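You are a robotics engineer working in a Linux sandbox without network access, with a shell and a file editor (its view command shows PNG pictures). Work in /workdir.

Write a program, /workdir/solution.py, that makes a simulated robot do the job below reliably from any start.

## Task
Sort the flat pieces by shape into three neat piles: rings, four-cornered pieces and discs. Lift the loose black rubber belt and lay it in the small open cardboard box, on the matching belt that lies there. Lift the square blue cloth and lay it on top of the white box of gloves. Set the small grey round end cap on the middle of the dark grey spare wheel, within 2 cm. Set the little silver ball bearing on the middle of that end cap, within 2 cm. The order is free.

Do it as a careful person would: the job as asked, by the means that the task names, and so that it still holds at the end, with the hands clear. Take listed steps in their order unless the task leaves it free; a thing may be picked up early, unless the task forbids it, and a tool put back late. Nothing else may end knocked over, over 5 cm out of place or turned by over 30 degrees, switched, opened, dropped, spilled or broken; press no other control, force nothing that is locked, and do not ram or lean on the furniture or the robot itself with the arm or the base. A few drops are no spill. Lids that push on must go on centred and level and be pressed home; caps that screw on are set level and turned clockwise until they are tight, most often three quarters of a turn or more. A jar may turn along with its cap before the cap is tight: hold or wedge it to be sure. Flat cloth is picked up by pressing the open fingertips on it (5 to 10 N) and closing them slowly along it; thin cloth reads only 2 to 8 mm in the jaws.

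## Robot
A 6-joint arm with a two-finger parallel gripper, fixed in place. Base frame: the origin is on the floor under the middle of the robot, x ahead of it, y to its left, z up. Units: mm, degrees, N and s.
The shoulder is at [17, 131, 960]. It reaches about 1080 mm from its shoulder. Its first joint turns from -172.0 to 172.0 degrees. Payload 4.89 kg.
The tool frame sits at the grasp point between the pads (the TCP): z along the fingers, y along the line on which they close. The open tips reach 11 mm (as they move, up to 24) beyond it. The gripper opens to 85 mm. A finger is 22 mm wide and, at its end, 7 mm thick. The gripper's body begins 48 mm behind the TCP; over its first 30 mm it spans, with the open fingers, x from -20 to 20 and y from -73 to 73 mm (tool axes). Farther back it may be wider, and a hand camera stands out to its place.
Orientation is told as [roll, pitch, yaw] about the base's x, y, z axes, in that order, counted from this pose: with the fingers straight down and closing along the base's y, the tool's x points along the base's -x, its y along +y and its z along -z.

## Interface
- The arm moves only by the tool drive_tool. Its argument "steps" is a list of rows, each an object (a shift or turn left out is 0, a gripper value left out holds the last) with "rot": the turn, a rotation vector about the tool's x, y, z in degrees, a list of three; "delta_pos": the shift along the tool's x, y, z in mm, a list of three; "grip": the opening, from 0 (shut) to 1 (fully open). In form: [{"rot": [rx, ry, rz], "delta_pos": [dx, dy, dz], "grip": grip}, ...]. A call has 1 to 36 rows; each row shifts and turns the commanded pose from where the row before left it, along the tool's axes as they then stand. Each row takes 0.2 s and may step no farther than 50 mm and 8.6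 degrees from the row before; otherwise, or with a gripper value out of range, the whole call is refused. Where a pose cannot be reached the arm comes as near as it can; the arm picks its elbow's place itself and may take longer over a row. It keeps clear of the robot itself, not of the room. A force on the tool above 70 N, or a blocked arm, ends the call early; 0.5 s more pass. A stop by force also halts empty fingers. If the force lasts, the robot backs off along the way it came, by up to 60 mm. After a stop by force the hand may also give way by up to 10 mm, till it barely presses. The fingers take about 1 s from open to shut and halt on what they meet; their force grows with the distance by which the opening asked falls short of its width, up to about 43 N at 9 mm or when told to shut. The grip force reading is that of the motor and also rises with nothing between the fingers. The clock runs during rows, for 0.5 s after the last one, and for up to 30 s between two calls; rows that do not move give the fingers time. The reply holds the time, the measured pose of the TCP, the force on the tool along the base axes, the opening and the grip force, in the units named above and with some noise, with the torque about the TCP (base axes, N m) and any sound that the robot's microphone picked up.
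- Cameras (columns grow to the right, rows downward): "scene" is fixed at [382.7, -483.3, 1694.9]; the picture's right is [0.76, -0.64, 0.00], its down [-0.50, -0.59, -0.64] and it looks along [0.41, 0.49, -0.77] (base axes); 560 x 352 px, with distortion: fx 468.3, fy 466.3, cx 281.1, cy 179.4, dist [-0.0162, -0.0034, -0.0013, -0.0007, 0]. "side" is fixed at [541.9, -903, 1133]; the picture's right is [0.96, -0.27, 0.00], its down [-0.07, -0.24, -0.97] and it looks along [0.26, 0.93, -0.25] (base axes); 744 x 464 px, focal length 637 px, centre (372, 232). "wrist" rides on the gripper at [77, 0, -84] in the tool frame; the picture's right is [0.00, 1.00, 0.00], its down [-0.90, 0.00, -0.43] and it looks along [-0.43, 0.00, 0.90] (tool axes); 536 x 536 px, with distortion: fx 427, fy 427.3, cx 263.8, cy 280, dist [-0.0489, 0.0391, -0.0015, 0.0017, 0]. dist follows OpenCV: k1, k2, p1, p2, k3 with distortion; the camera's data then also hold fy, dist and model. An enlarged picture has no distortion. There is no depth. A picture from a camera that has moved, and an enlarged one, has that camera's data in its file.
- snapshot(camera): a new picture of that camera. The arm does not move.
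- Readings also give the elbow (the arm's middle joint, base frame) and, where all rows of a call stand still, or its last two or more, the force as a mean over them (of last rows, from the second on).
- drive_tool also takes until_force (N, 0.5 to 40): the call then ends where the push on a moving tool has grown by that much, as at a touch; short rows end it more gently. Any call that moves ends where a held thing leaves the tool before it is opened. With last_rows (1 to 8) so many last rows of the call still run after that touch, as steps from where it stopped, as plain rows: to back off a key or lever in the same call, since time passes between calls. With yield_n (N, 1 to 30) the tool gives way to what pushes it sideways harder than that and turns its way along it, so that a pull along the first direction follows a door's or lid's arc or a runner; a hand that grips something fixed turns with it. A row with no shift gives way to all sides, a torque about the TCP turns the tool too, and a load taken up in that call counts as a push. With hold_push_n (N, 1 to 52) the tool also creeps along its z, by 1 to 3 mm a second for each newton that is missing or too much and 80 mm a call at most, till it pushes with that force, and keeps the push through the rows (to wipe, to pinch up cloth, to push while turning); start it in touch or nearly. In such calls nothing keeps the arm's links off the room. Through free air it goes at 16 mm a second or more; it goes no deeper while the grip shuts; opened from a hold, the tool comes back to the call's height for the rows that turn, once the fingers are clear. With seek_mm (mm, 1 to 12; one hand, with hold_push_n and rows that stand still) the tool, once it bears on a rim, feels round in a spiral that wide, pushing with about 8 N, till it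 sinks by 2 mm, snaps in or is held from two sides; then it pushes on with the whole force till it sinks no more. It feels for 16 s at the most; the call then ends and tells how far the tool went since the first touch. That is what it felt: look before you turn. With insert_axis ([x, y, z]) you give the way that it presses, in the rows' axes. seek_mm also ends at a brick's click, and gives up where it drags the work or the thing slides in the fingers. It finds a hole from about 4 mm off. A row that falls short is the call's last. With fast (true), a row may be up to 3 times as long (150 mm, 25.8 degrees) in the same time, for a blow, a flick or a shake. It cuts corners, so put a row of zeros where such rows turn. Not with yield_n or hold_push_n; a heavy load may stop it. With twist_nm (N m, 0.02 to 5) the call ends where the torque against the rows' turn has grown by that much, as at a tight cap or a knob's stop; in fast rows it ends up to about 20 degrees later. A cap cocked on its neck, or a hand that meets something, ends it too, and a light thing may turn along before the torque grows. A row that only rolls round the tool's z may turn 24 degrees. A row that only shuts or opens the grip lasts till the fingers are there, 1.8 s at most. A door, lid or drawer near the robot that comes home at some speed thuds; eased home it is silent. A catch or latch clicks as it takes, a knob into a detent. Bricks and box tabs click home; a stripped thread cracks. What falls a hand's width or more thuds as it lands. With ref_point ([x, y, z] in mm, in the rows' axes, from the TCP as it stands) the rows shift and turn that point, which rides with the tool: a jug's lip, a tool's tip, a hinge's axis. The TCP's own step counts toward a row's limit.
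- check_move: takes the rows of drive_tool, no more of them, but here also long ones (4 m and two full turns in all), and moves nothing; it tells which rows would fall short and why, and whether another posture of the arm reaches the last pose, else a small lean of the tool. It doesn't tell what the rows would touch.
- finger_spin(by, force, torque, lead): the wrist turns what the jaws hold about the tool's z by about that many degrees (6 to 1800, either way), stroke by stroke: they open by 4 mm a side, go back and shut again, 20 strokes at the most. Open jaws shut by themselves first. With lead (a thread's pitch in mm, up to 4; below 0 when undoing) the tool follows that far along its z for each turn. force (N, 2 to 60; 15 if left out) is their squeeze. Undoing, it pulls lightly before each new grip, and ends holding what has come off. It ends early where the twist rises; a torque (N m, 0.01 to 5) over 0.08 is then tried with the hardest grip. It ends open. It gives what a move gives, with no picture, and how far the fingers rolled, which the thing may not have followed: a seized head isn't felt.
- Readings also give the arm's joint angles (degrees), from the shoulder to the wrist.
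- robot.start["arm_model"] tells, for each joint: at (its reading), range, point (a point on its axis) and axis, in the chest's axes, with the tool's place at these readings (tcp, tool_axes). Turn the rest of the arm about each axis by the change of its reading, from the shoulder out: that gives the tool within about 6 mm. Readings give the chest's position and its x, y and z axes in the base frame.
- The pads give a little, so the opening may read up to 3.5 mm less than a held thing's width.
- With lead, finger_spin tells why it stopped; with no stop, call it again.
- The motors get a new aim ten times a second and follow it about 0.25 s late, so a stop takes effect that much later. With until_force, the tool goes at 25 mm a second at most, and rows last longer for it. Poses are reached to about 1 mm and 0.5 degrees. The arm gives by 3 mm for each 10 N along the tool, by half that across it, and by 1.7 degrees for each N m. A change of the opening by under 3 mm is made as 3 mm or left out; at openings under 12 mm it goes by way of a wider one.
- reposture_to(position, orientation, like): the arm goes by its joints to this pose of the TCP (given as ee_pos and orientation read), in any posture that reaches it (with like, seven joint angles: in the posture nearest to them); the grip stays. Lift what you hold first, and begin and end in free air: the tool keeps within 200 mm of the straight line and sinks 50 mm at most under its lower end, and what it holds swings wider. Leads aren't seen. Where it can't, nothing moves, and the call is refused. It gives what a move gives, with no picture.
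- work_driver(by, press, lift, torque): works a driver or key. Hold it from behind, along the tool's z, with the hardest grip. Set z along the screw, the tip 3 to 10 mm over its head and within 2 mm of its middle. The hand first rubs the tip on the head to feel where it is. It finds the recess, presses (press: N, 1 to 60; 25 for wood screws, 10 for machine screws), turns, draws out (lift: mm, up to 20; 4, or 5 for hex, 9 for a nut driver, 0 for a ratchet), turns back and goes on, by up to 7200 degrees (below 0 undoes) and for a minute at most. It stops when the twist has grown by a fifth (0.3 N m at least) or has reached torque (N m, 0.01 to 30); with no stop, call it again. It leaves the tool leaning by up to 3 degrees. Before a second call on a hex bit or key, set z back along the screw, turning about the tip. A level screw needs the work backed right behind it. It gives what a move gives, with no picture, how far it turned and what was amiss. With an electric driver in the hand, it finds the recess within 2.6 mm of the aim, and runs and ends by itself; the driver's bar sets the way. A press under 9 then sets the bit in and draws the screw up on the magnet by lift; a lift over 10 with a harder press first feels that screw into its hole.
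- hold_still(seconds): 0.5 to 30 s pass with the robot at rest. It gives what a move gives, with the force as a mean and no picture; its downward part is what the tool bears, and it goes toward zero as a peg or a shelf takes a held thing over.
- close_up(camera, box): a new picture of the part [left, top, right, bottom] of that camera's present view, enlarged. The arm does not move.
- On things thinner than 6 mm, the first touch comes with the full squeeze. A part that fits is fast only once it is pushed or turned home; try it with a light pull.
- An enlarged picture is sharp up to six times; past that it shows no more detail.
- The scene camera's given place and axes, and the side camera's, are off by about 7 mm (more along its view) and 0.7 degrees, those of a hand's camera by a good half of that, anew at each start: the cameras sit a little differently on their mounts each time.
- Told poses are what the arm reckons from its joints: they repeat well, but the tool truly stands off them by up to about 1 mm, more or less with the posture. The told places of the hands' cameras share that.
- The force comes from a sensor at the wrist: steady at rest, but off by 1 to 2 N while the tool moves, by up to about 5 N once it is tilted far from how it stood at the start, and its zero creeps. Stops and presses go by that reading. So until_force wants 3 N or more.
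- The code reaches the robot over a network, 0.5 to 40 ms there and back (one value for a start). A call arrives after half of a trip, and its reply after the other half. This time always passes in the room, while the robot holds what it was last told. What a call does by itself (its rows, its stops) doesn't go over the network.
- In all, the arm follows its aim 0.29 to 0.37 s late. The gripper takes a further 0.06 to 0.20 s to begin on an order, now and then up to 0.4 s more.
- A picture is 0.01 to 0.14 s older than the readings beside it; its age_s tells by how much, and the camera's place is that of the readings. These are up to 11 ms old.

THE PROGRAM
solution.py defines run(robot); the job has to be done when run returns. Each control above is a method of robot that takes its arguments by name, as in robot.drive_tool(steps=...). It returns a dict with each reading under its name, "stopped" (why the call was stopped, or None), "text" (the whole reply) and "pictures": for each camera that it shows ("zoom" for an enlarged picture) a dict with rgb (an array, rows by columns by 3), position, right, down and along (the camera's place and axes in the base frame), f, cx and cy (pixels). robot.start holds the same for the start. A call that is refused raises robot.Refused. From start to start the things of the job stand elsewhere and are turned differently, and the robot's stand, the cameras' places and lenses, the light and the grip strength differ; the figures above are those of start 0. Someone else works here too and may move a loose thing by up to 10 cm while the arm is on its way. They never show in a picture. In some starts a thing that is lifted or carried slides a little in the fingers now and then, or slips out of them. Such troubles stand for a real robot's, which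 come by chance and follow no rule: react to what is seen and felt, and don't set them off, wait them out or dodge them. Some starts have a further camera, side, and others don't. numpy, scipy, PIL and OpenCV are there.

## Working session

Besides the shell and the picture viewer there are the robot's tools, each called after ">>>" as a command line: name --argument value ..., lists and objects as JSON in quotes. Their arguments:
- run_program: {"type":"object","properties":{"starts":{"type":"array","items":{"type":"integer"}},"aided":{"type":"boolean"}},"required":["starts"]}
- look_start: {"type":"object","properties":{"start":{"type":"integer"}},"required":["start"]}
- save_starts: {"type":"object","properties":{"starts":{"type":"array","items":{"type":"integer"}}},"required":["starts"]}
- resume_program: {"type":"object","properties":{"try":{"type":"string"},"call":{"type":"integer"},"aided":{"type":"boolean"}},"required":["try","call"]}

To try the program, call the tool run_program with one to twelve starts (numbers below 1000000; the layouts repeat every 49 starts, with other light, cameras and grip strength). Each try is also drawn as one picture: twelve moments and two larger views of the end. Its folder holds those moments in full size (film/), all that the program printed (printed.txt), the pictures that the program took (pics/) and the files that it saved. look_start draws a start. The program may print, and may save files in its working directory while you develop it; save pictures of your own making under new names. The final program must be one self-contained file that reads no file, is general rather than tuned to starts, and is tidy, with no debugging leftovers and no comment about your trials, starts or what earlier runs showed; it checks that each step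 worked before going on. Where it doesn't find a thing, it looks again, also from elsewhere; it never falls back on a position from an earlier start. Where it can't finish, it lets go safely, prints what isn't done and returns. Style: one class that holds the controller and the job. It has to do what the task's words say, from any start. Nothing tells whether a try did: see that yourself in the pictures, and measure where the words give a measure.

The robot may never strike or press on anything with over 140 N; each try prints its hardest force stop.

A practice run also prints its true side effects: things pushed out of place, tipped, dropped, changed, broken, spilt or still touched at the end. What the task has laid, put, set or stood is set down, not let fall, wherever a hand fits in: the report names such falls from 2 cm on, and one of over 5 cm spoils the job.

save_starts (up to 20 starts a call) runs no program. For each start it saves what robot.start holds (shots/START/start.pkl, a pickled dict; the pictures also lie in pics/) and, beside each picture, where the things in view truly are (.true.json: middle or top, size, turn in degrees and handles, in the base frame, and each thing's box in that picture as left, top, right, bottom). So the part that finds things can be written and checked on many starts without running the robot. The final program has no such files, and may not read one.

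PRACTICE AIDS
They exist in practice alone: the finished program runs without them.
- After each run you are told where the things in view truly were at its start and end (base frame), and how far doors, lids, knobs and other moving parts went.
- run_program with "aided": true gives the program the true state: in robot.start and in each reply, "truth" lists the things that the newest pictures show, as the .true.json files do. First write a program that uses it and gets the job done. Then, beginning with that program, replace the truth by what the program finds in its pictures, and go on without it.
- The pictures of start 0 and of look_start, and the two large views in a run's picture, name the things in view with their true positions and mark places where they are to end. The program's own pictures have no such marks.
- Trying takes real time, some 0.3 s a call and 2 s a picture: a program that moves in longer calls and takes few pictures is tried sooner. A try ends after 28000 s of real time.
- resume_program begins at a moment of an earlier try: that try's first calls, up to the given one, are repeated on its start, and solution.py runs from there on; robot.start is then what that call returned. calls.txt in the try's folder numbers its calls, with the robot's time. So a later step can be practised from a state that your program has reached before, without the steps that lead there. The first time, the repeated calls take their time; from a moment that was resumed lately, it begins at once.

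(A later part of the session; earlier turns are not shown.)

```bash
cd /workdir; cat src/a_head.py; cat src/b_see.py
```

```text
"""Bench job for one arm: cap on the wheel, bearing on the cap, belt into its box, cloth on the glove box.

Lengths are in mm and angles in degrees, in the robot's base frame. A hand pose is
[x, y, z, yaw, lean ahead, lean left], where x, y, z is the point between the shut fingertips.
"""
from itertools import product
from types import SimpleNamespace

import cv2
import numpy as np
from scipy import ndimage
from scipy.optimize import least_squares
from scipy.spatial.transform import Rotation

UP = np.array([0.0, 0.0, 1.0])
HANGING = np.diag([-1.0, 1.0, -1.0])
TIP = 24.5
PAD_HALF = 11.0
CAMERA_PLACE = np.array([77.0, 0.0, -84.0])
CAMERA_TILT = 22.0
FULL_OPENING = 85.0
OPENINGS = {"cap": 47.0, "bearing": 36.0, "belt": 26.0, "cloth": 28.0}
LEANS = (0, 4, -4, 8, -8, 12, -12, 16, -16, 20, -20, 25, -25)

WHEEL = SimpleNamespace(radius=50.5, height=23.0)
CAP = SimpleNamespace(radius=17.5, height=15.0, flange=3.0, boss=14.0)
BEARING = SimpleNamespace(radius=11.0, height=7.0, bore=4.0)
BELT = SimpleNamespace(radius=53.5, height=12.0, hang=115.0)
BELT_BOX = SimpleNamespace(side=125.0, height=32.0, floor=4.0, lid_reach=108.0, lid_rise=64.0)
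GLOVE_BOX = SimpleNamespace(length=215.0, width=122.0, height=66.0)
CLOTH = SimpleNamespace(side=225.0, height=4.0, hang=280.0)
ROUND_THINGS = {"wheel": WHEEL, "cap": CAP, "bearing": BEARING}
STACK = tuple(ROUND_THINGS)


# ---------------------------------------------------------------- geometry

def way(angle):
    """Level unit vector at this angle."""
    return np.array([np.cos(np.radians(angle)), np.sin(np.radians(angle)), 0.0])


def angle_of(vector):
    return float(np.degrees(np.arctan2(vector[1], vector[0])))


def wrap(angle, period=360.0):
    return (angle + period / 2) % period - period / 2


def apart(a, b):
    """Level distance between two points."""
    return float(np.hypot(a[0] - b[0], a[1] - b[1]))


def at_height(point, height):
    return np.array([point[0], point[1], height], float)


def ramp(value, low, high):
    return np.clip((value - low) / (high - low), 0.0, 1.0)


def ring_about(centre, radius, count=12):
    return centre + radius * np.array([way(360 * k / count) for k in range(count)])


def pose_of(tip, yaw, ahead=0.0, left=0.0):
    return np.array([*tip, yaw, ahead, left], float)


def raised(pose, height):
    return pose + np.array([0, 0, height, 0, 0, 0])


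def frame_of(pose):
    """The TCP and the tool's axes at a hand pose."""
    turn = Rotation.from_euler("z", pose[3], degrees=True)
    lean = Rotation.from_rotvec([pose[5], -pose[4], 0.0], degrees=True)
    axes = (turn * lean).as_matrix() @ HANGING
    return pose[:3] - TIP * axes[:, 2], axes


def tip_shortfall(opening):
    """By how much the fingertips draw back as the jaws open."""
    return 13.5 * (opening / FULL_OPENING) ** 2.7


def finger_blocks(opening):
    """The corners, in the tool's frame, of blocks that enclose the two fingers."""
    half, end = opening / 2, TIP - tip_shortfall(opening)
    pad = [(-12, 12), (half - 1, half + 9), (end + 1, end - 40)]
    link = [(-15, 15), (half + 4, half + 20), (end - 14, end - 70)]
    knuckle = [(-20, 20), (half - 2, 80), (end - 42, end - 75)]
    return [np.array(list(product(*block))) * [1, side, 1] for block in (pad, link, knuckle) for side in (1, -1)]


def hand_points(opening):
    """Points, in the tool's frame, on the edges of the fingers, the gripper's body and the hand camera."""
    half, end = opening / 2, TIP - tip_shortfall(opening)
    profile = np.array([(11, half, end), (11, half + 7, end), (11, half + 9, end - 14), (14, half + 17, end - 18),
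                        (18, half + 28, end - 44), (20, max(half + 30, 58), -48), (20, 0, -48)])
    edge = np.vstack([np.linspace(a, b, int(np.linalg.norm(b - a) / 5) + 2) for a, b in zip(profile, profile[1:])])
    fingers = [edge * [x, y, 1] for x in (1, -1) for y in (1, -1)]
    palm = list(product((-38, 0, 38), (-38, 0, 38), [-78]))
    camera = list(product((55, 80, 105), (-30, 0, 30), (-68, -100)))
    return np.vstack([*fingers, palm, camera])


def block_gap(points, centre, yaw, length, width):
    """Level distance of points from a rectangle; below zero inside it."""
    offsets = points - centre
    return np.maximum(np.abs(offsets @ way(yaw)) - length / 2, np.abs(offsets @ way(yaw + 90)) - width / 2)


def lid_of(box, points):
    """The points' level distance from the belt box's open lid, and the lid's height beside them."""
    middle = box.place + way(box.yaw) * (BELT_BOX.side + BELT_BOX.lid_reach) / 2
    rise = ramp((points - middle) @ way(box.yaw), -BELT_BOX.lid_reach / 2, BELT_BOX.lid_reach / 2)
    return (block_gap(points, middle, box.yaw, BELT_BOX.lid_reach, BELT_BOX.side),
            box.place[2] + BELT_BOX.height + BELT_BOX.lid_rise * rise)


def solids_of(name, thing, points):
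    """For each solid part of a thing: the points' level distance from it, and the heights of its foot and top."""
    radius = np.linalg.norm(points[..., :2] - thing.place[:2], axis=-1)
    foot = thing.place[2]
    if name in ROUND_THINGS:
        yield radius - ROUND_THINGS[name].radius, foot, foot + ROUND_THINGS[name].height
    elif name == "belt":
        yield np.abs(radius - BELT.radius) - 2, foot, foot + BELT.height
    elif name == "cloth":
        yield block_gap(points, thing.place, thing.yaw, CLOTH.side, CLOTH.side), foot, foot + CLOTH.height
    elif name == "glove box":
        yield block_gap(points, thing.place, thing.yaw, GLOVE_BOX.length, GLOVE_BOX.width), foot, foot + GLOVE_BOX.height
    elif name == "belt box":
        walls = block_gap(points, thing.place, thing.yaw, BELT_BOX.side, BELT_BOX.side)
        yield np.abs(walls + 1) - 1, foot, foot + BELT_BOX.height
        gap, height = lid_of(thing, points)
        yield gap, height - 2, height


# ---------------------------------------------------------------- pictures

def camera_of(picture, mount=np.zeros(6)):
    """Place, axes and lens of a picture's camera, corrected by a shift and a turn on its mount."""
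    axes = np.array([picture["right"], picture["down"], picture["along"]], float).T
    lens = np.array([[picture["f"], 0, picture["cx"]], [0, picture.get("fy", picture["f"]), picture["cy"]], [0, 0, 1.0]])
    return SimpleNamespace(eye=np.array(picture["position"]) + axes @ mount[:3],
                           axes=axes @ Rotation.from_rotvec(mount[3:6], degrees=True).as_matrix(),
                           lens=lens, bend=np.array(picture.get("dist", np.zeros(5)), float))


def project(camera, points):
    """Pixels of points; what lies far outside the field of view lands far outside the picture."""
    local = (points - camera.eye) @ camera.axes
    depth = np.maximum(local[..., 2], 1.0)
    x, y = local[..., 0] / depth, local[..., 1] / depth
    k1, k2, p1, p2, k3 = camera.bend
    square = np.minimum(x * x + y * y, 1.5)
    scale = 1 + square * (k1 + square * (k2 + square * k3))
    near_x, near_y = np.clip(x, -1.2, 1.2), np.clip(y, -1.2, 1.2)
    bent_x = x * scale + 2 * p1 * near_x * near_y + p2 * (square + 2 * near_x ** 2)
    bent_y = y * scale + 2 * p2 * near_x * near_y + p1 * (square + 2 * near_y ** 2)
    return np.stack([bent_x, bent_y], -1) * np.diag(camera.lens)[:2] + camera.lens[:2, 2]


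def rays_of(camera, pixels):
    """Lines of sight through pixels, in the camera's own axes."""
    flat = cv2.undistortPoints(np.asarray(pixels, float).reshape(-1, 1, 2), camera.lens, camera.bend)[:, 0]
    return np.column_stack([flat, np.ones(len(flat))])


def cast(camera, rays, height):
    """Where lines of sight meet a level plane."""
    lines = rays @ camera.axes.T
    return camera.eye + lines * ((height - camera.eye[2]) / lines[:, 2])[:, None]


def matched_rays(first, second):
    """Pairs of lines of sight to the same specks in two pictures."""
    sift = cv2.SIFT_create(3000, contrastThreshold=0.015)
    (spots_a, looks_a), (spots_b, looks_b) = (
        sift.detectAndCompute(cv2.cvtColor(picture["rgb"], cv2.COLOR_RGB2GRAY), None) for picture in (first, second))
    if min(len(spots_a), len(spots_b)) < 10:
        return None
    good = [a for a, b in cv2.BFMatcher().knnMatch(looks_a, looks_b, k=2) if a.distance < 0.8 * b.distance]
    if len(good) < 10:
        return None
    return (first, rays_of(camera_of(first), [spots_a[m.queryIdx].pt for m in good]),
            second, rays_of(camera_of(second), [spots_b[m.trainIdx].pt for m in good]))


def fit_mount_and_bench(matches):
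    """The camera's mounting error and the bench's height under which the specks of the bench top line up."""
    def gaps(guess):
        return np.vstack([cast(camera_of(a, guess), rays_a, guess[6]) - cast(camera_of(b, guess), rays_b, guess[6])
                          for a, rays_a, b, rays_b in matches])[:, :2]

    def fitting(guess, limit):
        return np.linalg.norm(gaps(guess), axis=1) < limit

    guess = max((np.append(np.zeros(6), height) for height in np.arange(300.0, 1000.0, 4.0)),
                key=lambda trial: fitting(trial, 5).sum())
    for limit in (18, 5, 1.5):
        keep = fitting(guess, limit)
        guess = least_squares(lambda g: np.concatenate([gaps(g)[keep].ravel(), g[:3] / 8, g[3:6] / 0.8]),
                              guess, loss="soft_l1", f_scale=0.5).x
    return guess[:6], guess[6], int(fitting(guess, 1.5).sum())


def light_and_warmth(rgb):
    """Log brightness and log red-to-blue ratio of each pixel."""
    logs = np.log(cv2.GaussianBlur(rgb.astype(np.float32), (0, 0), 0.8) + 6)
    return logs.mean(axis=2), logs[..., 0] - logs[..., 2]


def cork_warmth(pictures):
    """The warmth of the bench top, which is what most of the grainy parts of the pictures show."""
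    samples = []
    for picture in pictures:
        light, warmth = light_and_warmth(picture["rgb"])
        grain = cv2.blur(np.abs(light - cv2.GaussianBlur(light, (0, 0), 3)), (15, 15))
        samples.append(warmth[grain > np.median(grain)])
    return float(np.median(np.concatenate(samples)))


def view_of(picture, mount, warmth_of_cork, hidden=()):
    """A picture as three layers: brightness over the cork's, coolness over the cork's, and what isn't hidden."""
    view = camera_of(picture, mount)
    light, warmth = light_and_warmth(picture["rgb"])
    cool = warmth_of_cork - warmth
    seen = np.zeros_like(light)
    seen[3:-3, 3:-3] = 1
    for corners in hidden:
        pixels = np.clip(project(view, corners), -4000, 4000).astype(np.int32)
        cv2.fillConvexPoly(seen, cv2.convexHull(pixels), 0)
    cork = (np.abs(cool) < 0.06) & (seen > 0)
    view.layers = np.dstack([light - np.median(light[cork] if cork.sum() > 500 else light), cool, seen])
    return view


def plan_of(view, centre, reach, pitch=1.0):
    """The view laid flat on the level plane through centre: rows run along x and columns along y."""
    count = int(np.ceil(reach / pitch))
    steps = np.arange(-count, count + 1) * pitch
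    points = centre + np.dstack(np.meshgrid(steps, steps, [0.0], indexing="ij"))
    layers = cv2.remap(view.layers, project(view, points).astype(np.float32), None, cv2.INTER_LINEAR)
    light, cool, seen = cv2.split(layers)
    seen = (seen > 0.99).astype(np.float32)
    edges = 0
    for layer in (light / 0.06, cool / 0.03):
        along_x, along_y = np.gradient(layer)
        edges = edges + (along_x + 1j * along_y) ** 2
    edges = cv2.erode(seen, None) * edges / (np.abs(edges) + 1)
    blue = ramp(cool, 0.8, 1.1)
    return SimpleNamespace(points=points, pitch=pitch, light=light, cool=cool, seen=seen, edges=edges,
                           blue=blue * seen, pale=ramp(cool, 0.06, 0.16) * (1 - blue) * seen)


def spread(layer, kernel):
    return cv2.filter2D(np.float32(layer), -1, np.float32(kernel), borderType=cv2.BORDER_CONSTANT)


def ring_mean(plan, layer, inner, outer):
    """For each place, the mean of a layer over what is seen of the ring about it."""
    count = int(outer / plan.pitch) + 1
    radius = np.hypot(*np.mgrid[-count:count + 1, -count:count + 1]) * plan.pitch
    ring = (radius >= inner) & (radius <= outer)
    return spread(layer * plan.seen, ring) / np.maximum(spread(plan.seen, ring), 0.4 * ring.sum())


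def circle(radius):
    return radius * np.exp(1j * np.linspace(0, 2 * np.pi, int(12 * radius), endpoint=False))


def polygon(corners):
    return np.concatenate([np.linspace(a, b, int(2 * abs(b - a)) + 1, endpoint=False)
                           for a, b in zip(corners, np.roll(corners, -1))])


def rectangle(length, width, yaw):
    corners = np.array([1, -1, -1, 1]) * length / 2 + 1j * np.array([1, 1, -1, -1]) * width / 2
    return polygon(corners * np.exp(1j * np.radians(yaw)))


def outline_match(plan, outline):
    """For each place, the share of an outline about it (points as x + iy) along which edges run."""
    tangent = np.roll(outline, -1) - np.roll(outline, 1)
    count = int(np.abs(outline).max() / plan.pitch) + 1
    cells = np.round(outline / plan.pitch) + count * (1 + 1j)
    kernel = np.zeros((2 * count + 1,) * 2, complex)
    np.add.at(kernel, (cells.real.astype(int), cells.imag.astype(int)), -(tangent / np.abs(tangent)) ** 2 / len(outline))
    return spread(plan.edges.real, kernel.real) + spread(plan.edges.imag, kernel.imag)


def peak(plan, score, near, within, yaw=0.0):
    """The best place of a score map within so far of near, as a thing that stands at near's height."""
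    score = score * (np.linalg.norm(plan.points[..., :2] - near[:2], axis=2) <= within)
    row, column = np.unravel_index(np.argmax(score), score.shape)
    window = np.s_[max(row - 3, 0):row + 4, max(column - 3, 0):column + 4]
    weight = np.maximum(score[window] - 0.85 * score[row, column], 0) + 1e-9
    place = np.average(plan.points[window].reshape(-1, 3), axis=0, weights=weight.ravel())
    return SimpleNamespace(place=at_height(place, near[2]), yaw=yaw, score=float(score[row, column]))


# ---------------------------------------------------------------- the things in a view
# Each finder looks within so far of near for a thing whose foot is at near's height,
# and gives its best guess with a score from 0 to 1.

def find_wheel(view, near, within):
    plan = plan_of(view, near + UP * WHEEL.height, within + 60, 1.5)
    grey = plan.pale * ramp(plan.cool, 0.2, 0.3) * ramp(-plan.light, -0.2, 0.1) * ramp(plan.light, -1.6, -1.2)
    score = ramp(outline_match(plan, circle(WHEEL.radius - 0.5)), 0, 0.8) * ring_mean(plan, grey, 25, 46)
    return peak(plan, score, near, within)


def find_cap(view, near, within):
    plan = plan_of(view, near + UP * CAP.flange / 2, within + 25)
    grey = plan.pale * ramp(plan.cool, 0.15, 0.28) * ramp(plan.light, -1.3, -0.9)
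    cap = peak(plan, outline_match(plan, circle(CAP.radius)) * ring_mean(plan, grey, 0, 15), near, within)
    top = plan_of(view, cap.place + UP * CAP.height, 14, 0.5)
    cap.yaw = max(range(0, 90, 2), key=lambda yaw: peak(
        top, outline_match(top, rectangle(CAP.boss, CAP.boss, yaw)), cap.place, 2).score)
    return cap


def find_bearing(view, near, within):
    plan = plan_of(view, near + UP * BEARING.height, within + 16, 1.0 if within > 60 else 0.5)
    bore = ramp(ring_mean(plan, plan.light, 6, 9.5) - ring_mean(plan, plan.light, 0, 3), 0.15, 0.5)
    edges = 0.6 * outline_match(plan, circle(BEARING.radius - 0.3)) + 0.4 * outline_match(plan, circle(BEARING.bore))
    steel = ring_mean(plan, plan.pale * ramp(plan.light, -1.6, -1.2), 6, 9.5)
    return peak(plan, edges * bore * steel, near, within)


def dark_lines(plan):
    """Thin things that are much darker than what lies on both sides of them."""
    size = 2 * int(12 / plan.pitch) + 1
    lit = np.where(plan.seen > 0, plan.light, -3).astype(np.float32)
    depth = cv2.morphologyEx(lit, cv2.MORPH_BLACKHAT, cv2.getStructuringElement(cv2.MORPH_ELLIPSE, (size, size)))
    return ramp(depth, 0.3, 0.8) * ramp(-plan.light, 0.4, 0.8) * plan.seen


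def find_belt(view, near, within):
    plan = plan_of(view, near + UP * BELT.height / 2, within + 70, 1.5)
    lines = dark_lines(plan)
    ring = ring_mean(plan, lines, BELT.radius - 2, BELT.radius + 2) - ring_mean(plan, lines, 0, 42)
    belt = peak(plan, ring * ramp(ring_mean(plan, plan.pale, 0, 42), 0.9, 0.6), near, within)
    belt.wall = [(belt.place + way(angle) * BELT.radius, angle) for angle in range(0, 360, 15)]
    return belt


def trace_belt(views, near, box):
    """The loose belt, however it is bent or tilted, as the points that lie on a dark line in every view; or None."""
    layers = [[plan_of(view, near + UP * height, 150, 2.0) for view in views] for height in range(2, 100, 2)]
    points = np.array([plans[0].points for plans in layers])
    dark = np.array([np.min([dark_lines(plan) for plan in plans], axis=0) for plans in layers]) > 0.6
    boxed = np.linalg.norm(points[..., :2] - box.place[:2], axis=-1) < BELT.radius + 8
    dark &= ~boxed | (points[..., 2] > box.place[2] + BELT_BOX.floor + BELT.height + 3)
    labels, count = ndimage.label(dark, np.ones((3, 3, 3)))
    if not count:
        return None
    points = points[labels == 1 + np.argmax(np.bincount(labels[dark] - 1))]
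    middle, wall = points.mean(axis=0), []
    for angle in range(0, 360, 15):
        offsets = points - middle
        crossing = points[(offsets @ way(angle) > 10) & (np.abs(offsets @ way(angle + 90)) < 3)]
        if len(crossing) >= 8:
            foot = at_height(np.median(crossing, axis=0), np.median(crossing[:, 2]) - BELT.height / 2)
            piece = points[np.linalg.norm(points[:, :2] - foot[:2], axis=1) < 14, :2]
            across = angle_of(np.linalg.eigh(np.cov(piece.T))[1][:, 0])
            wall.append((foot, angle + wrap(across - angle, 180)))
    return SimpleNamespace(place=at_height(middle, near[2]), wall=wall, score=1.0) if len(wall) > 6 else None


def find_belt_box(view, near, within):
    plan = plan_of(view, near + UP * (BELT_BOX.floor + BELT.height / 2), within + 70, 1.5)
    dark = ramp(-plan.light, 0.5, 1.0)
    card = plan.pale * ramp(plan.light, -0.5, -0.1)
    ring = peak(plan, ring_mean(plan, dark, BELT.radius - 2, BELT.radius + 2) * ring_mean(plan, card, 0, 42),
                near, within)
    top = plan_of(view, ring.place + UP * BELT_BOX.height, 100, 1.5)
    box = max((peak(top, outline_match(top, rectangle(BELT_BOX.side - 1, BELT_BOX.side - 1, yaw)), ring.place, 12, yaw)
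               for yaw in range(0, 90, 2)), key=lambda guess: guess.score)

    def lid_seen(yaw):
        hinge = box.place + way(yaw) * BELT_BOX.side / 2 + UP * BELT_BOX.height
        shares = np.linspace(0.1, 0.9, 12)[:, None]
        points = (hinge + shares * (way(yaw) * BELT_BOX.lid_reach + UP * BELT_BOX.lid_rise)
                  + (shares[:, None] - 0.5) * way(yaw + 90) * BELT_BOX.side)
        light, cool, seen = cv2.split(cv2.remap(view.layers, np.float32(project(view, points)), None, cv2.INTER_LINEAR))
        return np.mean(seen * (2 * ramp(cool, 0.06, 0.16) * ramp(cool, 0.5, 0.4) * ramp(light, -0.4, -0.1) - 1))

    box.yaw = max(box.yaw + np.arange(0, 360, 90), key=lid_seen)
    box.score = float(np.sqrt(max(box.score * ring.score, 0)))
    return box


def find_glove_box(view, near, within):
    plan = plan_of(view, near + UP * GLOVE_BOX.height, within + 130, 2.5)
    white = ring_mean(plan, plan.pale * ramp(plan.light, -0.1, 0.15), 0, 55)
    printed = ring_mean(plan, ramp(plan.cool, 0.3, 0.5), 0, 60)
    inside = ramp(white, 0.2, 0.7) * ramp(printed, 0, 0.05)
    rough = peak(plan, inside, near, within)
    if rough.score < 0.3:
        return SimpleNamespace(place=near, yaw=0.0, score=0.0)
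    return max((peak(plan, inside * outline_match(plan, rectangle(GLOVE_BOX.length, GLOVE_BOX.width, yaw)), near, within, yaw)
                for yaw in range(0, 180, 2)), key=lambda guess: guess.score)


def find_cloth(view, near, within):
    plan = plan_of(view, near + UP * CLOTH.height, within + 180, 2.0)
    blue = cv2.morphologyEx(np.uint8(plan.blue > 0.5), cv2.MORPH_OPEN, np.ones((7, 7)))
    count, labels, stats, _ = cv2.connectedComponentsWithStats(blue)
    if count < 2:
        return SimpleNamespace(place=near, yaw=0.0, score=0.0)
    points = plan.points[labels == 1 + np.argmax(stats[1:, cv2.CC_STAT_AREA])]
    share = len(points) * plan.pitch ** 2 / CLOTH.side ** 2
    return SimpleNamespace(place=at_height(points.mean(axis=0), near[2]), yaw=cv2.minAreaRect(np.float32(points[:, :2]))[2],
                           score=float(min(share, 1.0) ** 0.4), points=points)


FINDERS = {"belt box": find_belt_box, "glove box": find_glove_box, "wheel": find_wheel, "belt": find_belt,
           "cap": find_cap, "bearing": find_bearing, "cloth": find_cloth}
SURE = {"belt box": 0.45, "glove box": 0.45, "wheel": 0.5, "belt": 0.6, "cap": 0.55, "bearing": 0.55, "cloth": 0.4}
```

```bash
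cd /workdir; cat -n src/c_job.py | sed -n 1,330p
```

```text
     1	# ---------------------------------------------------------------- the controller and the job
     2	
     3	class BenchJob:
     4	    """Finds the things with the hand camera and does the four steps, checking each.
     5	
     6	    A step that goes wrong raises RuntimeError; the hand is then made safe and the step is begun anew.
     7	    """
     8	
     9	    def __init__(self, robot):
    10	        self.robot = robot
    11	        self.things = {}
    12	        self.held = None
    13	        self.opening = FULL_OPENING
    14	        self.blocked = []
    15	        self.handled = set()
    16	        self.mount = self.bench = self.cork = self.view = None
    17	        self.note(robot.start)
    18	        self.measure_arm(robot.start)
    19	
    20	    # ------------------------------------------------------------ the arm
    21	
    22	    def measure_arm(self, start):
    23	        model = start["arm_model"]
    24	        base, shoulder, _, elbow, wrist, bend, flange = np.array(model["point"])
    25	        side, roll = np.array(model["axis"][1]), np.array(model["axis"][6])
    26	        centre = flange + roll * ((bend - flange) @ roll)
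    27	        self.hub = np.array(start["chest position"]) + base @ np.array(start["chest axes"])
    28	        self.side_offset = (centre - base) @ side
    29	        self.wrist_length = np.linalg.norm(centre - bend)
    30	        self.tool_length = np.linalg.norm(centre - model["tcp"])
    31	        self.span = 0.984 * sum(np.linalg.norm(np.cross(link, side)) for link in (elbow - shoulder, wrist - elbow))
    32	
    33	    def note(self, reply):
    34	        """Take in a reply's readings."""
    35	        self.width = reply["grip_width"]
    36	        self.tcp = np.array(reply["ee_pos"], float)
    37	        self.axes = Rotation.from_euler("xyz", reply["orientation"], degrees=True).as_matrix() @ HANGING
    38	        fingers = self.axes[:, 2]
    39	        swing = Rotation.align_vectors([fingers], [-UP])[0]
    40	        rough = reply["joint angles"][0] - reply["joint angles"][-1]
    41	        yaw = rough + wrap(angle_of(-swing.inv().apply(self.axes[:, 0])) - rough)
    42	        lean = swing.as_rotvec(degrees=True)
    43	        self.pose = pose_of(self.tcp + TIP * fingers, yaw, -lean @ way(yaw + 90), lean @ way(yaw))
    44	
    45	    def heading(self, point):
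    46	        return angle_of(point[:2] - self.hub[:2])
    47	
    48	    def hand_at(self, tip, yaw, ahead=0.0, left=0.0):
    49	        """A hand pose whose yaw is counted the short way round from the arm's heading."""
    50	        return pose_of(tip, self.heading(tip) + wrap(yaw - self.heading(tip)), ahead, left)
    51	
    52	    def reaches(self, pose):
    53	        tcp, axes = frame_of(pose)
    54	        centre = tcp - self.tool_length * axes[:, 2] - self.hub
    55	        side = way(angle_of(centre) + 90 - np.degrees(np.arcsin(min(1, self.side_offset / np.hypot(*centre[:2])))))
    56	        out = np.cross(axes[:, 2], side)
    57	        wrist = centre - self.side_offset * side - self.wrist_length * out / np.linalg.norm(out)
    58	        return np.linalg.norm(wrist) <= self.span
    59	
    60	    def in_reach(self, pose):
    61	        """The pose with as much outward lean added as the arm needs to get there."""
    62	        outward = way(self.heading(pose) - 8 - pose[3])[:2]
    63	        for lean in range(56):
    64	            leaning = np.concatenate([pose[:4], pose[4:] + lean * outward])
    65	            if self.reaches(leaning):
    66	                return leaning
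    67	        raise RuntimeError("it is out of reach")
    68	
    69	    def drive(self, rows, **options):
    70	        """Send rows to the arm; tell whether a touch that was asked for ended them."""
    71	        for first in range(0, len(rows), 36):
    72	            reply = self.robot.drive_tool(steps=rows[first:first + 36], **options)
    73	            self.note(reply)
    74	            if self.held and self.width < self.held.least:
    75	                name, self.held = self.held.name, None
    76	                self.things[name].place, self.things[name].score = at_height(self.pose, self.bench), 0.0
    77	                raise RuntimeError(f"the {name} slipped out of the fingers")
    78	            if reply["stopped"] and "until_force" in options:
    79	                return True
    80	            if reply["stopped"]:
    81	                raise RuntimeError(f"the arm {reply['stopped']}")
    82	        return False
    83	
    84	    def move(self, *poses, step=45.0, **options):
    85	        """Go straight from pose to pose, by at most step a row."""
    86	        rows, last, tcp, axes = [], self.pose, self.tcp, self.axes
    87	        for pose in map(self.in_reach, poses):
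    88	            turn = abs(pose[3] - last[3]) + np.linalg.norm(pose[4:] - last[4:])
    89	            count = int(np.ceil(max((np.linalg.norm(pose[:3] - last[:3]) + 0.2 * turn) / step, turn / 8, 1)))
    90	            for share in np.arange(1, count + 1) / count:
    91	                next_tcp, next_axes = frame_of(last + (pose - last) * share)
    92	                rows.append({"rot": Rotation.from_matrix(axes.T @ next_axes).as_rotvec(degrees=True).tolist(),
    93	                             "delta_pos": (axes.T @ (next_tcp - tcp)).tolist(), "grip": self.opening / FULL_OPENING})
    94	                tcp, axes = next_tcp, next_axes
    95	            last = pose
    96	        return self.drive(rows, **options)
    97	
    98	    def set_jaws(self, opening):
    99	        self.opening = opening
   100	        self.drive([{"grip": opening / FULL_OPENING}])
   101	
   102	    def feel_down(self, pose, beyond):
   103	        """Go gently down to a pose and so far beyond it; give the height over it of the first touch, or None."""
   104	        for height, step in ((8.0, 5.0), (-beyond, 1.5)):
   105	            if self.pose[2] > pose[2] + height and self.move(raised(pose, height), step=step, until_force=3.5):
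   106	                return self.pose[2] - pose[2]
   107	        return None
   108	
   109	    # ------------------------------------------------------------ keeping clear of things
   110	
   111	    def solids(self, points, without=()):
   112	        for name, thing in self.things.items():
   113	            if name not in without and not (self.held and name == self.held.name):
   114	                yield from solids_of(name, thing, points)
   115	
   116	    def hand(self, pose, opening):
   117	        tcp, axes = frame_of(pose)
   118	        return tcp + hand_points(opening) @ axes.T
   119	
   120	    def room(self, pose, opening, without=(), under=False):
   121	        """The hand's least distance from the known things, if it comes from above or (under) from the side."""
   122	        points = self.hand(pose, opening)
   123	        least = 100.0
   124	        for gap, foot, top in self.solids(points, without):
   125	            level = np.maximum(points[:, 2] - top, foot - points[:, 2] if under else -np.inf)
   126	            least = min(least, np.maximum(gap, level).min())
   127	        return least
   128	
   129	    def above_things(self, pose):
   130	        """The pose, raised until the hand and its load are clear of the known things."""
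   131	        if self.held:
   132	            pose = raised(pose, max(self.safe_height([pose]) - pose[2], 0))
   133	        while self.room(self.in_reach(pose), max(self.opening, self.width)) < 3:
   134	            pose = raised(pose, 10)
   135	        return pose
   136	
   137	    def safe_height(self, poses):
   138	        """The fingertips' height at which the hand and its load clear everything near these poses."""
   139	        height = self.bench
   140	        for pose in poses:
   141	            points = self.hand(pose, max(self.opening, self.width))
   142	            if self.held:
   143	                tcp, axes = frame_of(pose)
   144	                points = np.vstack([points, tcp + self.held.points @ axes.T])
   145	            height = max(height, (self.bench + pose[2] - points[:, 2]).max())
   146	            for gap, _, top in self.solids(points):
   147	                height = np.max((top + pose[2] - points[:, 2])[gap < 30], initial=height)
   148	        return height + 15
   149	
   150	    def travel(self, goal):
   151	        """Go up, over and down to a pose, as low as the things on the way allow."""
   152	        goal, step = self.in_reach(goal), 25.0 if self.held else 45.0
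   153	        if apart(goal, self.pose) < 8 and np.abs(goal - self.pose)[3:].max() < 8:
   154	            self.move(goal, step=step)
   155	            return
   156	        height = self.safe_height(np.linspace(self.pose, goal, 25))
   157	        if not self.held and apart(goal, self.pose) > 60:
   158	            height = max(height, self.bench + BELT_BOX.height + BELT_BOX.lid_rise + 20)
   159	        self.move(*(raised(end, height - end[2]) for end in (self.pose, goal) if end[2] < height), goal, step=step)
   160	
   161	    def effort(self, pose, room):
   162	        """How awkward a pose is for a grasp or a release, with so much room around the hand."""
   163	        twist = abs(pose[3] - self.heading(pose))
   164	        return (0.2 * twist + 2 * max(twist - 110, 0) + 0.1 * abs(pose[3] - self.pose[3]) + 1.5 * abs(pose[4])
   165	                + 2 * max(16 - room, 0) + 20 * max(5 - room, 0)
   166	                + 1000 * (twist > 150 or not self.reaches(raised(pose, 45)))
   167	                + 100 * sum(apart(pose, old) < 15 and abs(wrap(pose[3] - old[3], 180)) < 25 for old in self.blocked))
   168	
   169	    def easiest(self, poses, opening, without):
   170	        """The least awkward of these poses, and its effort."""
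   171	        efforts = [self.effort(pose, self.room(pose, opening, without)) for pose in poses]
   172	        return poses[int(np.argmin(efforts))], min(efforts)
   173	
   174	    # ------------------------------------------------------------ looking
   175	
   176	    def picture(self):
   177	        """A picture of the hand camera, and the corners of the fingers that hide a part of it."""
   178	        return (self.robot.snapshot(camera="wrist")["pictures"]["wrist"],
   179	                [self.tcp + block @ self.axes.T for block in finger_blocks(self.width)])
   180	
   181	    def look(self):
   182	        picture, fingers = self.picture()
   183	        self.view = view_of(picture, self.mount, self.cork, fingers)
   184	        return self.view
   185	
   186	    def view_pose(self, point, height, turn=0.0, tilt=CAMERA_TILT):
   187	        """A pose with the fingertips so high over a point, from which the camera looks at it.
   188	
   189	        The line of sight is tilted by tilt from upright, in the direction that is turn left of the arm's heading.
   190	        """
   191	        twist = np.clip(wrap(turn), -80, 80)
   192	        for extra in range(0, 60, 2):
   193	            lean = tilt * way(turn - twist) - CAMERA_TILT * way(0) + extra * way(-twist)
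   194	            pose = pose_of(point + UP * height, self.heading(point) + twist, *lean[:2])
   195	            tcp, axes = frame_of(pose)
   196	            eye, ray = tcp + axes @ CAMERA_PLACE, axes @ np.array([-np.tan(np.radians(CAMERA_TILT)), 0, 1])
   197	            pose[:2] += (point - eye - ray * (point[2] - eye[2]) / ray[2])[:2]
   198	            if self.reaches(pose):
   199	                break
   200	        return pose
   201	
   202	    def look_at(self, point, height, turn=0.0, tilt=CAMERA_TILT):
   203	        if not self.held:
   204	            self.opening = FULL_OPENING
   205	        self.travel(self.above_things(self.view_pose(point, height, turn, tilt)))
   206	        return self.look()
   207	
   208	    def sweep(self, radius=550.0, height=170.0, turn=0.0, lean=0.0):
   209	        """Pictures from an arc over the bench, so far out from the shoulder and so high above it."""
   210	        headings = sorted(np.linspace(-22, 50, 5), reverse=self.heading(self.pose) > 14)
   211	        shots = []
   212	        for heading in headings:
   213	            goal = pose_of(self.hub + way(heading) * radius + UP * height, heading + turn, lean)
   214	            self.move(raised(self.pose, 0 if shots else max(goal[2] - 100 - self.pose[2], 0)), goal)
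   215	            shots.append(self.picture())
   216	        return shots
   217	
   218	    def get_bearings(self):
   219	        """Find the bench's height and the camera's true place from the cork's specks, then the things."""
   220	        shots = self.sweep()
   221	        pairs = [matched_rays(a, b) for (a, _), (b, _) in zip(shots, shots[1:])]
   222	        if not any(pairs):
   223	            raise RuntimeError("the bench can't be found")
   224	        _, self.bench, _ = fit_mount_and_bench(list(filter(None, pairs)))
   225	        spot = at_height(self.hub + way(14) * 690, self.bench)
   226	        for turn, tilt in ((-80, 32), (0, 2), (80, 32)):
   227	            self.move(self.view_pose(spot, 180, turn, tilt))
   228	            shots.append(self.picture())
   229	        close = [picture for picture, _ in shots[-3:]]
   230	        pairs += [matched_rays(close[k - 1], close[k]) for k in range(3)]
   231	        self.mount, self.bench, specks = fit_mount_and_bench(list(filter(None, pairs)))
   232	        if specks < 100:
   233	            raise RuntimeError("the bench can't be made out")
   234	        self.cork = cork_warmth(close)
   235	        self.pick_out(FINDERS, shots)
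   236	
   237	    def pick_out(self, names, shots):
   238	        """Note the best sighting of each of these things in some pictures; give the names of those found."""
   239	        views = [view_of(picture, self.mount, self.cork, fingers) for picture, fingers in shots]
   240	        found = []
   241	        for name in names:
   242	            best = max((self.sight(name, view, cast(view, UP[None], self.bench)[0], 450) for view in views),
   243	                       key=lambda thing: thing.score)
   244	            if best.score >= SURE[name]:
   245	                self.things[name] = best
   246	                found.append(name)
   247	        return found
   248	
   249	    def sight(self, name, view, near, within):
   250	        """A view's best guess at a thing on the bench, or, for the small ones, on the wheel."""
   251	        wheel = self.things.get("wheel")
   252	        if name in ("cap", "bearing") and wheel and apart(wheel.place, near) < within + WHEEL.radius:
   253	            on_wheel = FINDERS[name](view, wheel.place + UP * WHEEL.height, WHEEL.radius)
   254	            if on_wheel.score >= SURE[name]:
   255	                return on_wheel
   256	        return FINDERS[name](view, at_height(near, self.bench), within)
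   257	
   258	    def spot(self, name, view, near, within):
   259	        """Note where a view shows a thing; tell whether it does."""
   260	        thing = self.sight(name, view, near, within)
   261	        if thing.score >= SURE[name]:
   262	            self.things[name] = thing
   263	        return thing.score >= SURE[name]
   264	
   265	    def search(self, name):
   266	        """Look for a thing from several sides around its last place, under the lid, and all over the bench."""
   267	        looks = []
   268	        if name in self.things:
   269	            self.things[name].score = 0.0
   270	            looks += [(at_height(self.things[name].place, self.bench), 240, turn) for turn in (0, 75, -75)]
   271	        if name in ("cap", "bearing") and "belt box" in self.things and not self.held:
   272	            box = self.things["belt box"]
   273	            under = box.place + way(box.yaw) * (BELT_BOX.side + BELT_BOX.lid_reach) / 2
   274	            looks += [(under, 125, box.yaw + side - self.heading(under), 48) for side in (180, 115, -115)]
   275	        if any(self.spot(name, self.look_at(*look), look[0], 220) for look in looks):
   276	            return
   277	        if self.held:
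   278	            raise RuntimeError(f"the {name} isn't where it was")
   279	        self.opening = FULL_OPENING
   280	        for arc in ({}, {"radius": 620, "height": 130, "turn": 70, "lean": 12},
   281	                    {"radius": 620, "height": 130, "turn": -70, "lean": 12}, {"radius": 760, "height": 130, "lean": -10}):
   282	            if self.pick_out([name], self.sweep(**arc)):
   283	                return
   284	        raise LookupError(f"the {name} can't be found")
   285	
   286	    def known(self, name):
   287	        """A thing as last seen; it is looked for first if it hasn't been seen yet, or has been lost since."""
   288	        if name not in self.things or not self.things[name].score:
   289	            self.search(name)
   290	        return self.things[name]
   291	
   292	    def home_in(self, name, pose_for, opening=FULL_OPENING):
   293	        """Go to the pose that pose_for gives for a thing and look, until the thing is seen to be where it was."""
   294	        misses = 0
   295	        for _ in range(6):
   296	            before = self.known(name)
   297	            if not self.held:
   298	                self.opening = opening
   299	            self.travel(self.above_things(pose_for(before)))
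   300	            if self.spot(name, self.look(), before.place, 130):
   301	                if apart(self.things[name].place, before.place) < 6:
   302	                    return self.things[name]
   303	                continue
   304	            misses += 1
   305	            self.search(name)
   306	            if misses > 1 and apart(self.things[name].place, before.place) < 6:
   307	                if not self.held:
   308	                    self.opening = opening
   309	                self.travel(self.above_things(pose_for(self.things[name])))
   310	                self.look()
   311	                return self.things[name]
   312	        raise RuntimeError(f"the {name} isn't seen at the same place twice")
   313	
   314	    def inspect(self, name, height):
   315	        """Make sure of a thing's place by a look from so high above it."""
   316	        return self.home_in(name, lambda thing: self.view_pose(thing.place, height))
   317	
   318	    # ------------------------------------------------------------ gripping and letting go
   319	
   320	    def touch_down(self, grasp):
   321	        """Feel for the surface under the open fingers; give the grasp at the height where shut ones just clear it."""
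   322	        self.travel(raised(grasp, min(self.pose[2] - grasp[2], 35)))
   323	        height = self.feel_down(grasp, 8 + tip_shortfall(self.opening))
   324	        if height is None:
   325	            return grasp
   326	        if height > 5:
   327	            self.blocked.append(grasp)
   328	            raise RuntimeError("the fingers didn't come down on the surface")
   329	        return raised(grasp, height + tip_shortfall(self.opening) + 0.3)
   330	
```

```bash
cd /workdir; cat -n src/c_job.py | sed -n 330,640p
```

```text
   330	
   331	    def shut_on(self, name, least, most, points):
   332	        """Shut the jaws and check by their width that they hold the thing, of which points tell the extent."""
   333	        if self.opening:
   334	            self.set_jaws(0.0)
   335	        if not least < self.width < most:
   336	            raise RuntimeError(f"the fingers missed the {name}")
   337	        self.handled.add(name)
   338	        self.held = SimpleNamespace(name=name, least=least, origin=self.pose.copy(),
   339	                                    points=(np.array(points) - self.tcp) @ self.axes)
   340	
   341	    def release(self, opening):
   342	        self.held = None
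   343	        self.set_jaws(opening)
   344	        self.move(raised(self.pose, 45), step=15)
   345	
   346	    def let_go(self):
   347	        """Put back what the fingers hold, and get the hand clear."""
   348	        if self.held:
   349	            origin = self.held.origin
   350	            self.travel(raised(origin, 60))
   351	            self.feel_down(origin, 5)
   352	        self.release(min(max(self.opening, self.width + 12), FULL_OPENING))
   353	
   354	    # ------------------------------------------------------------ the cap and the bearing
   355	
   356	    def small_grasps(self, name, thing, lean):
   357	        """The poses with this lean that take the cap by the flats of its boss, or the bearing by its rim."""
   358	        yaws = thing.yaw + np.arange(0, 360, 90) if name == "cap" else np.arange(0, 360, 15)
   359	        return [self.hand_at(thing.place + UP * PAD_HALF * np.sin(np.radians(abs(lean))), yaw, lean) for yaw in yaws]
   360	
   361	    def draw_out(self, name):
   362	        """Reach in under the lid with leaning fingers and slide a small thing out into the open."""
   363	        thing = self.inspect(name, 130)
   364	        options = []
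   365	        for yaw, lean in product(range(0, 360, 15), (-42, -32, 32, 42)):
   366	            inward = way(yaw) * np.sign(lean)
   367	            tilt = np.radians(abs(lean))
   368	            grasp = self.hand_at(thing.place + PAD_HALF * (inward * np.cos(tilt) + UP * np.sin(tilt)) - inward * 2, yaw, lean)
   369	            entry = np.concatenate([grasp[:3] - inward * 65, grasp[3:]])
   370	            room = min(self.room(entry, OPENINGS[name], [name]),
   371	                       *(self.room(pose, OPENINGS[name], [name], under=True) for pose in np.linspace(entry, grasp, 5)))
   372	            options.append((self.effort(entry, room) + 1000 * (not self.reaches(grasp)), entry, grasp))
   373	        _, entry, grasp = min(options, key=lambda option: option[0])
   374	        self.opening = OPENINGS[name]
   375	        self.travel(raised(entry, 35))
   376	        lift = self.touch_down(entry)[2] - entry[2] + (CAP.flange + 1 if name == "cap" else 0)
   377	        self.move(raised(entry, lift + 1))
   378	        if self.move(raised(grasp, lift), step=5, until_force=4):
   379	            self.blocked.append(entry)
   380	        else:
   381	            self.set_jaws(0.0)
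   382	        self.move(raised(entry, lift), step=6)
   383	        thing.place = thing.place + entry[:3] - grasp[:3]
   384	        self.release(OPENINGS[name])
   385	
   386	    def pick_small(self, name, target):
   387	        """Pick up the cap or the bearing, with a lean at which it can also be set down at target."""
   388	        def effort_with(lean):
   389	            return (self.easiest(self.small_grasps(name, self.things[name], lean), OPENINGS[name], [name])[1]
   390	                    + self.easiest(self.small_releases(target, lean), OPENINGS["bearing"], STACK)[1])
   391	
   392	        def grasp_of(thing):
   393	            return self.easiest(self.small_grasps(name, thing, min(LEANS, key=effort_with)), OPENINGS[name], [name])[0]
   394	
   395	        if self.room(grasp_of(self.known(name)), OPENINGS[name], [name]) < 3 and "belt box" in self.things:
   396	            if lid_of(self.things["belt box"], self.things[name].place)[0] < 30:
   397	                self.draw_out(name)
   398	        thing = self.home_in(name, lambda seen: raised(grasp_of(seen), 40), OPENINGS[name])
   399	        grasp = self.touch_down(grasp_of(thing))
   400	        self.move(raised(grasp, CAP.flange + 1 if name == "cap" else 0))
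   401	        radius = ROUND_THINGS[name].radius
   402	        self.shut_on(name, 9, 2 * radius + 3, ring_about(thing.place, radius))
   403	        self.move(raised(self.pose, 20), step=10)
   404	
   405	    def small_releases(self, target, lean):
   406	        return [self.hand_at(target + UP * PAD_HALF * np.sin(np.radians(abs(lean))), self.heading(target) + turn, lean)
   407	                for turn in range(-150, 151, 30)]
   408	
   409	    def release_over(self, target):
   410	        """The pose at which the foot of the held thing stands on target."""
   411	        pose = self.easiest(self.small_releases(target, self.held.origin[4]), OPENINGS["bearing"], STACK)[0]
   412	        tcp, axes = frame_of(self.in_reach(pose))
   413	        pose[:3] += target - (tcp + axes @ self.held.points.mean(axis=0))
   414	        return pose
   415	
   416	    def check_seat(self):
   417	        """Note how far the held bearing has slid between the pads."""
   418	        foot = self.tcp + self.axes @ self.held.points.mean(axis=0)
   419	        seen = find_bearing(self.view, foot, 12)
   420	        if seen.score >= SURE["bearing"]:
   421	            self.held.points = self.held.points + (seen.place - foot) @ self.axes
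   422	
   423	    def stack(self, name, support):
   424	        """Set a small thing on the middle of its support."""
   425	        def top_of(thing):
   426	            return thing.place + UP * ROUND_THINGS[support].height
   427	
   428	        self.pick_small(name, top_of(self.known(support)))
   429	        for _ in range(3):
   430	            self.home_in("wheel", lambda wheel: raised(self.release_over(
   431	                wheel.place + UP * (WHEEL.height + (CAP.height if support == "cap" else 0))), 25))
   432	            if support == "cap":
   433	                self.check_seat()
   434	                self.see_cap_on_wheel(0.35)
   435	            goal = self.release_over(top_of(self.things[support]))
   436	            self.move(raised(goal, 14), step=10)
   437	            height = self.feel_down(goal, 8)
   438	            if height is not None and height < 11:
   439	                self.things[name].place = top_of(self.things[support])
   440	                self.release(self.width + 14)
   441	                return
   442	            self.move(raised(goal, 25), step=10)
   443	        raise RuntimeError(f"the {name} doesn't come to rest on the {support}")
   444	
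   445	    def see_cap_on_wheel(self, least_score):
   446	        cap = find_cap(self.view, self.things["wheel"].place + UP * WHEEL.height, 14)
   447	        if cap.score < least_score:
   448	            raise RuntimeError("the cap isn't on the middle of the wheel")
   449	        self.things["cap"] = cap
   450	
   451	    def set_cap(self):
   452	        self.stack("cap", "wheel")
   453	
   454	    def set_bearing(self):
   455	        if apart(self.known("cap").place, self.known("wheel").place) > 20:
   456	            raise LookupError("there is no cap on the wheel")
   457	        self.stack("bearing", "cap")
   458	
   459	    def check_cap(self):
   460	        self.inspect("wheel", 110)
   461	        self.see_cap_on_wheel(0.4)
   462	
   463	    def check_bearing(self):
   464	        self.check_cap()
   465	        bearing = find_bearing(self.view, self.things["cap"].place + UP * CAP.height, 7)
   466	        if bearing.score < SURE["bearing"]:
   467	            raise RuntimeError("the bearing isn't on the middle of the cap")
   468	        self.things["bearing"] = bearing
   469	
   470	    # ------------------------------------------------------------ the belt
   471	
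   472	    def belt_pinch(self, wall, opening, hand, lean):
   473	        """The best pinch on a belt's wall (points of its foot, with their outward angles), and its effort.
   474	
   475	        hand tells on which side of the hand the ring is.
   476	        """
   477	        lift = UP * PAD_HALF * np.sin(np.radians(abs(lean)))
   478	        return self.easiest([self.hand_at(foot + lift, angle + 90 * hand, lean) for foot, angle in wall], opening, ["belt"])
   479	
   480	    def belt_grasp(self, belt, hand, lean):
   481	        return self.belt_pinch(belt.wall, OPENINGS["belt"], hand, lean)
   482	
   483	    def belt_release(self, box, hand, lean):
   484	        """The best pinch in a corner of the box, where the fingers have room beside the belt."""
   485	        seat = box.place + UP * (BELT_BOX.floor + BELT.height)
   486	        corners = [(seat + way(angle) * BELT.radius, angle) for angle in box.yaw + np.arange(45, 360, 90)]
   487	        return self.belt_pinch(corners, 11, hand, lean)
   488	
   489	    def way_out(self, belt):
   490	        """The shortest level shift that takes the belt out from under the lid."""
   491	        wall = np.array([foot for foot, _ in belt.wall])
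   492	        low = wall[wall[:, 2] < self.bench + 8]
   493	        shifts = (way(angle) * distance for distance in range(0, 130, 10) for angle in range(0, 360, 30))
   494	        return next((shift for shift in shifts if np.all(lid_of(self.things["belt box"], low + shift)[0] > 4)), np.zeros(3))
   495	
   496	    def pick_belt(self, box):
   497	        """Pinch the belt's wall and lift it a little; give the hand and the lean with which it is held."""
   498	        def style_for(belt):
   499	            return min(product((1, -1), LEANS),
   500	                       key=lambda style: self.belt_grasp(belt, *style)[1] + self.belt_release(box, *style)[1])
   501	
   502	        belt = None
   503	        if "belt" in self.handled:
   504	            near = at_height(self.things["belt"].place, self.bench)
   505	            belt = trace_belt([self.look_at(near, 170, turn, 30) for turn in (110, 0, -110)], near, box)
   506	        if not belt:
   507	            belt = self.home_in("belt", lambda seen: raised(self.belt_grasp(seen, *style_for(seen))[0], 85), OPENINGS["belt"])
   508	        self.things["belt"], self.opening, style = belt, OPENINGS["belt"], style_for(belt)
   509	        self.move(raised(self.touch_down(self.belt_grasp(belt, *style)[0]), 0.7))
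   510	        self.shut_on("belt", 0.6, 3.2, ring_about(self.pose[:3] - UP * BELT.hang, BELT.hang / 2))
   511	        self.move(np.concatenate([self.pose[:3] + self.way_out(belt) + UP * 15, self.pose[3:]]), step=10)
   512	        return style
   513	
   514	    def box_belt(self):
   515	        style = self.pick_belt(self.inspect("belt box", 150))
   516	
   517	        def on_the_way_in(box, ahead, height):
   518	            pose = self.belt_release(box, *style)[0]
   519	            pose[:3] += (box.place - at_height(pose, box.place[2])) / BELT.radius * ahead + UP * height
   520	            return pose
   521	
   522	        box = self.home_in("belt box", lambda seen: on_the_way_in(seen, 22, 110))
   523	        path = [on_the_way_in(box, ahead, height) for ahead, height in ((22, 80), (22, 40), (12, 18), (1.5, 1))]
   524	        self.move(path[0], step=15)
   525	        if self.move(*path[1:3], step=5, until_force=8) or (self.feel_down(path[3], 2) or 0) > 9:
   526	            raise RuntimeError("the belt doesn't go down into the box")
   527	        self.things["belt"].place = box.place + UP * (BELT_BOX.floor + BELT.height)
   528	        self.release(11)
   529	
   530	    def check_belt(self):
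   531	        box = self.inspect("belt box", 150)
   532	        if "belt" not in self.handled or not self.things["belt"].score or apart(self.things["belt"].place, box.place) > 20:
   533	            raise RuntimeError("the belt isn't in the box")
   534	        if stray_rubber(self.view, box) > 60:
   535	            raise RuntimeError("the belt doesn't lie flat in the box")
   536	
   537	    # ------------------------------------------------------------ the cloth
   538	
   539	    def cloth_grasp(self, cloth):
   540	        """The best pinch a little inside the middle of one of the cloth's edges, closing across that edge."""
   541	        middle = cloth.points.mean(axis=0)
   542	        offsets = cloth.points - middle
   543	        poses = []
   544	        for angle in cloth.yaw + np.arange(0, 360, 90):
   545	            edge = np.max(offsets @ way(angle), where=np.abs(offsets @ way(angle + 90)) < 10, initial=0)
   546	            poses.append(self.hand_at(middle + way(angle) * (edge - 28), angle - 90))
   547	        return self.easiest(poses, OPENINGS["cloth"], ["cloth"])[0]
   548	
   549	    def drape_poses(self, box):
   550	        """The way, outward from the robot, along which the hanging cloth is drawn across the glove box."""
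   551	        top = box.place + UP * GLOVE_BOX.height
   552	        outward = self.heading(top) + 25
   553	        angle = outward + wrap(box.yaw - outward, 90)
   554	        return [self.hand_at(top + way(angle) * ahead + UP * height, angle - 90)
   555	                for ahead, height in ((-190, 215), (-160, 150), (-70, 110), (20, 58), (90, 10))]
   556	
   557	    def lay_cloth(self):
   558	        self.known("glove box")
   559	        cloth = self.inspect("cloth", 280)
   560	        grasp = self.cloth_grasp(cloth)
   561	        self.opening = OPENINGS["cloth"]
   562	        self.travel(raised(grasp, 30))
   563	        if not self.move(raised(grasp, -14), step=4, until_force=5):
   564	            raise RuntimeError("the fingers didn't come down on the cloth")
   565	        self.drive([{"grip": max(share, 0) * OPENINGS["cloth"] / FULL_OPENING} for share in 1 - np.arange(10) / 7], hold_push_n=7)
   566	        self.opening = 0.0
   567	        self.shut_on("cloth", 0.8, 25, [self.pose[:3]])
   568	        hanging = pose_of(cloth.place + UP * 300, grasp[3])
   569	        self.move(grasp + (hanging - grasp) * [0.2, 0.2, 0.4, 0, 0, 0], hanging, step=30)
   570	
   571	        def lookout(box):
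   572	            heading = self.heading(box.place)
   573	            return self.hand_at(box.place - way(heading) * 220 + UP * 330, heading - 90, 0, 12)
   574	
   575	        path = self.drape_poses(self.home_in("glove box", lookout))
   576	        self.move(*path[:2], step=25)
   577	        self.move(*path[2:4], step=15)
   578	        self.move(path[4], step=10, until_force=6)
   579	        self.held = None
   580	        self.set_jaws(34)
   581	        self.move(np.concatenate([self.pose[:3] - self.axes[:, 2] * 90, self.pose[3:]]), step=25)
   582	        box = self.things["glove box"]
   583	        self.things["cloth"].place, self.things["cloth"].yaw = box.place + UP * GLOVE_BOX.height, box.yaw
   584	
   585	    def check_cloth(self):
   586	        box = self.things["glove box"]
   587	        top = box.place + UP * (GLOVE_BOX.height + CLOTH.height)
   588	        self.opening = FULL_OPENING
   589	        self.travel(self.view_pose(top, 230))
   590	        plan = plan_of(self.look(), top, 200, 2.0)
   591	        on_top = block_gap(plan.points, top, box.yaw, GLOVE_BOX.length, GLOVE_BOX.width) < 0
   592	        if plan.blue[on_top].mean() < 0.6:
   593	            raise RuntimeError("the cloth doesn't lie on the glove box")
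   594	
   595	    # ------------------------------------------------------------ the job
   596	
   597	    def fails(self, action):
   598	        """Run an action; give what went wrong, or None."""
   599	        try:
   600	            action()
   601	        except (RuntimeError, self.robot.Refused) as trouble:
   602	            return str(trouble)
   603	        return None
   604	
   605	    def see_to(self, do, check):
   606	        """Do a step until its check holds; give what is still wrong after the last try, or None."""
   607	        for _ in range(5):
   608	            trouble = self.fails(do)
   609	            if trouble:
   610	                self.fails(self.let_go)
   611	            else:
   612	                trouble = self.fails(check)
   613	            if not trouble:
   614	                break
   615	        return trouble
   616	
   617	    def run(self):
   618	        steps = {"belt into its box": (self.box_belt, self.check_belt),
   619	                 "cap on the wheel": (self.set_cap, self.check_cap),
   620	                 "bearing on the cap": (self.set_bearing, self.check_bearing),
   621	                 "cloth on the glove box": (self.lay_cloth, self.check_cloth)}
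   622	        trouble = self.fails(self.get_bearings)
   623	        if trouble:
   624	            print(f"Nothing is done: {trouble}.")
   625	            return
   626	        undone = dict.fromkeys(steps, "not begun")
   627	        for _ in range(3):
   628	            for name in undone:
   629	                self.see_to(*steps[name])
   630	            undone = {name: trouble for name, (_, check) in steps.items() if (trouble := self.fails(check))}
   631	            if not undone:
   632	                break
   633	        for name, trouble in undone.items():
   634	            print(f"Not done: {name} ({trouble}).")
   635	        if not undone:
   636	            print("All four steps are done and checked.")
   637	
   638	
   639	def run(robot):
   640	    BenchJob(robot).run()
```

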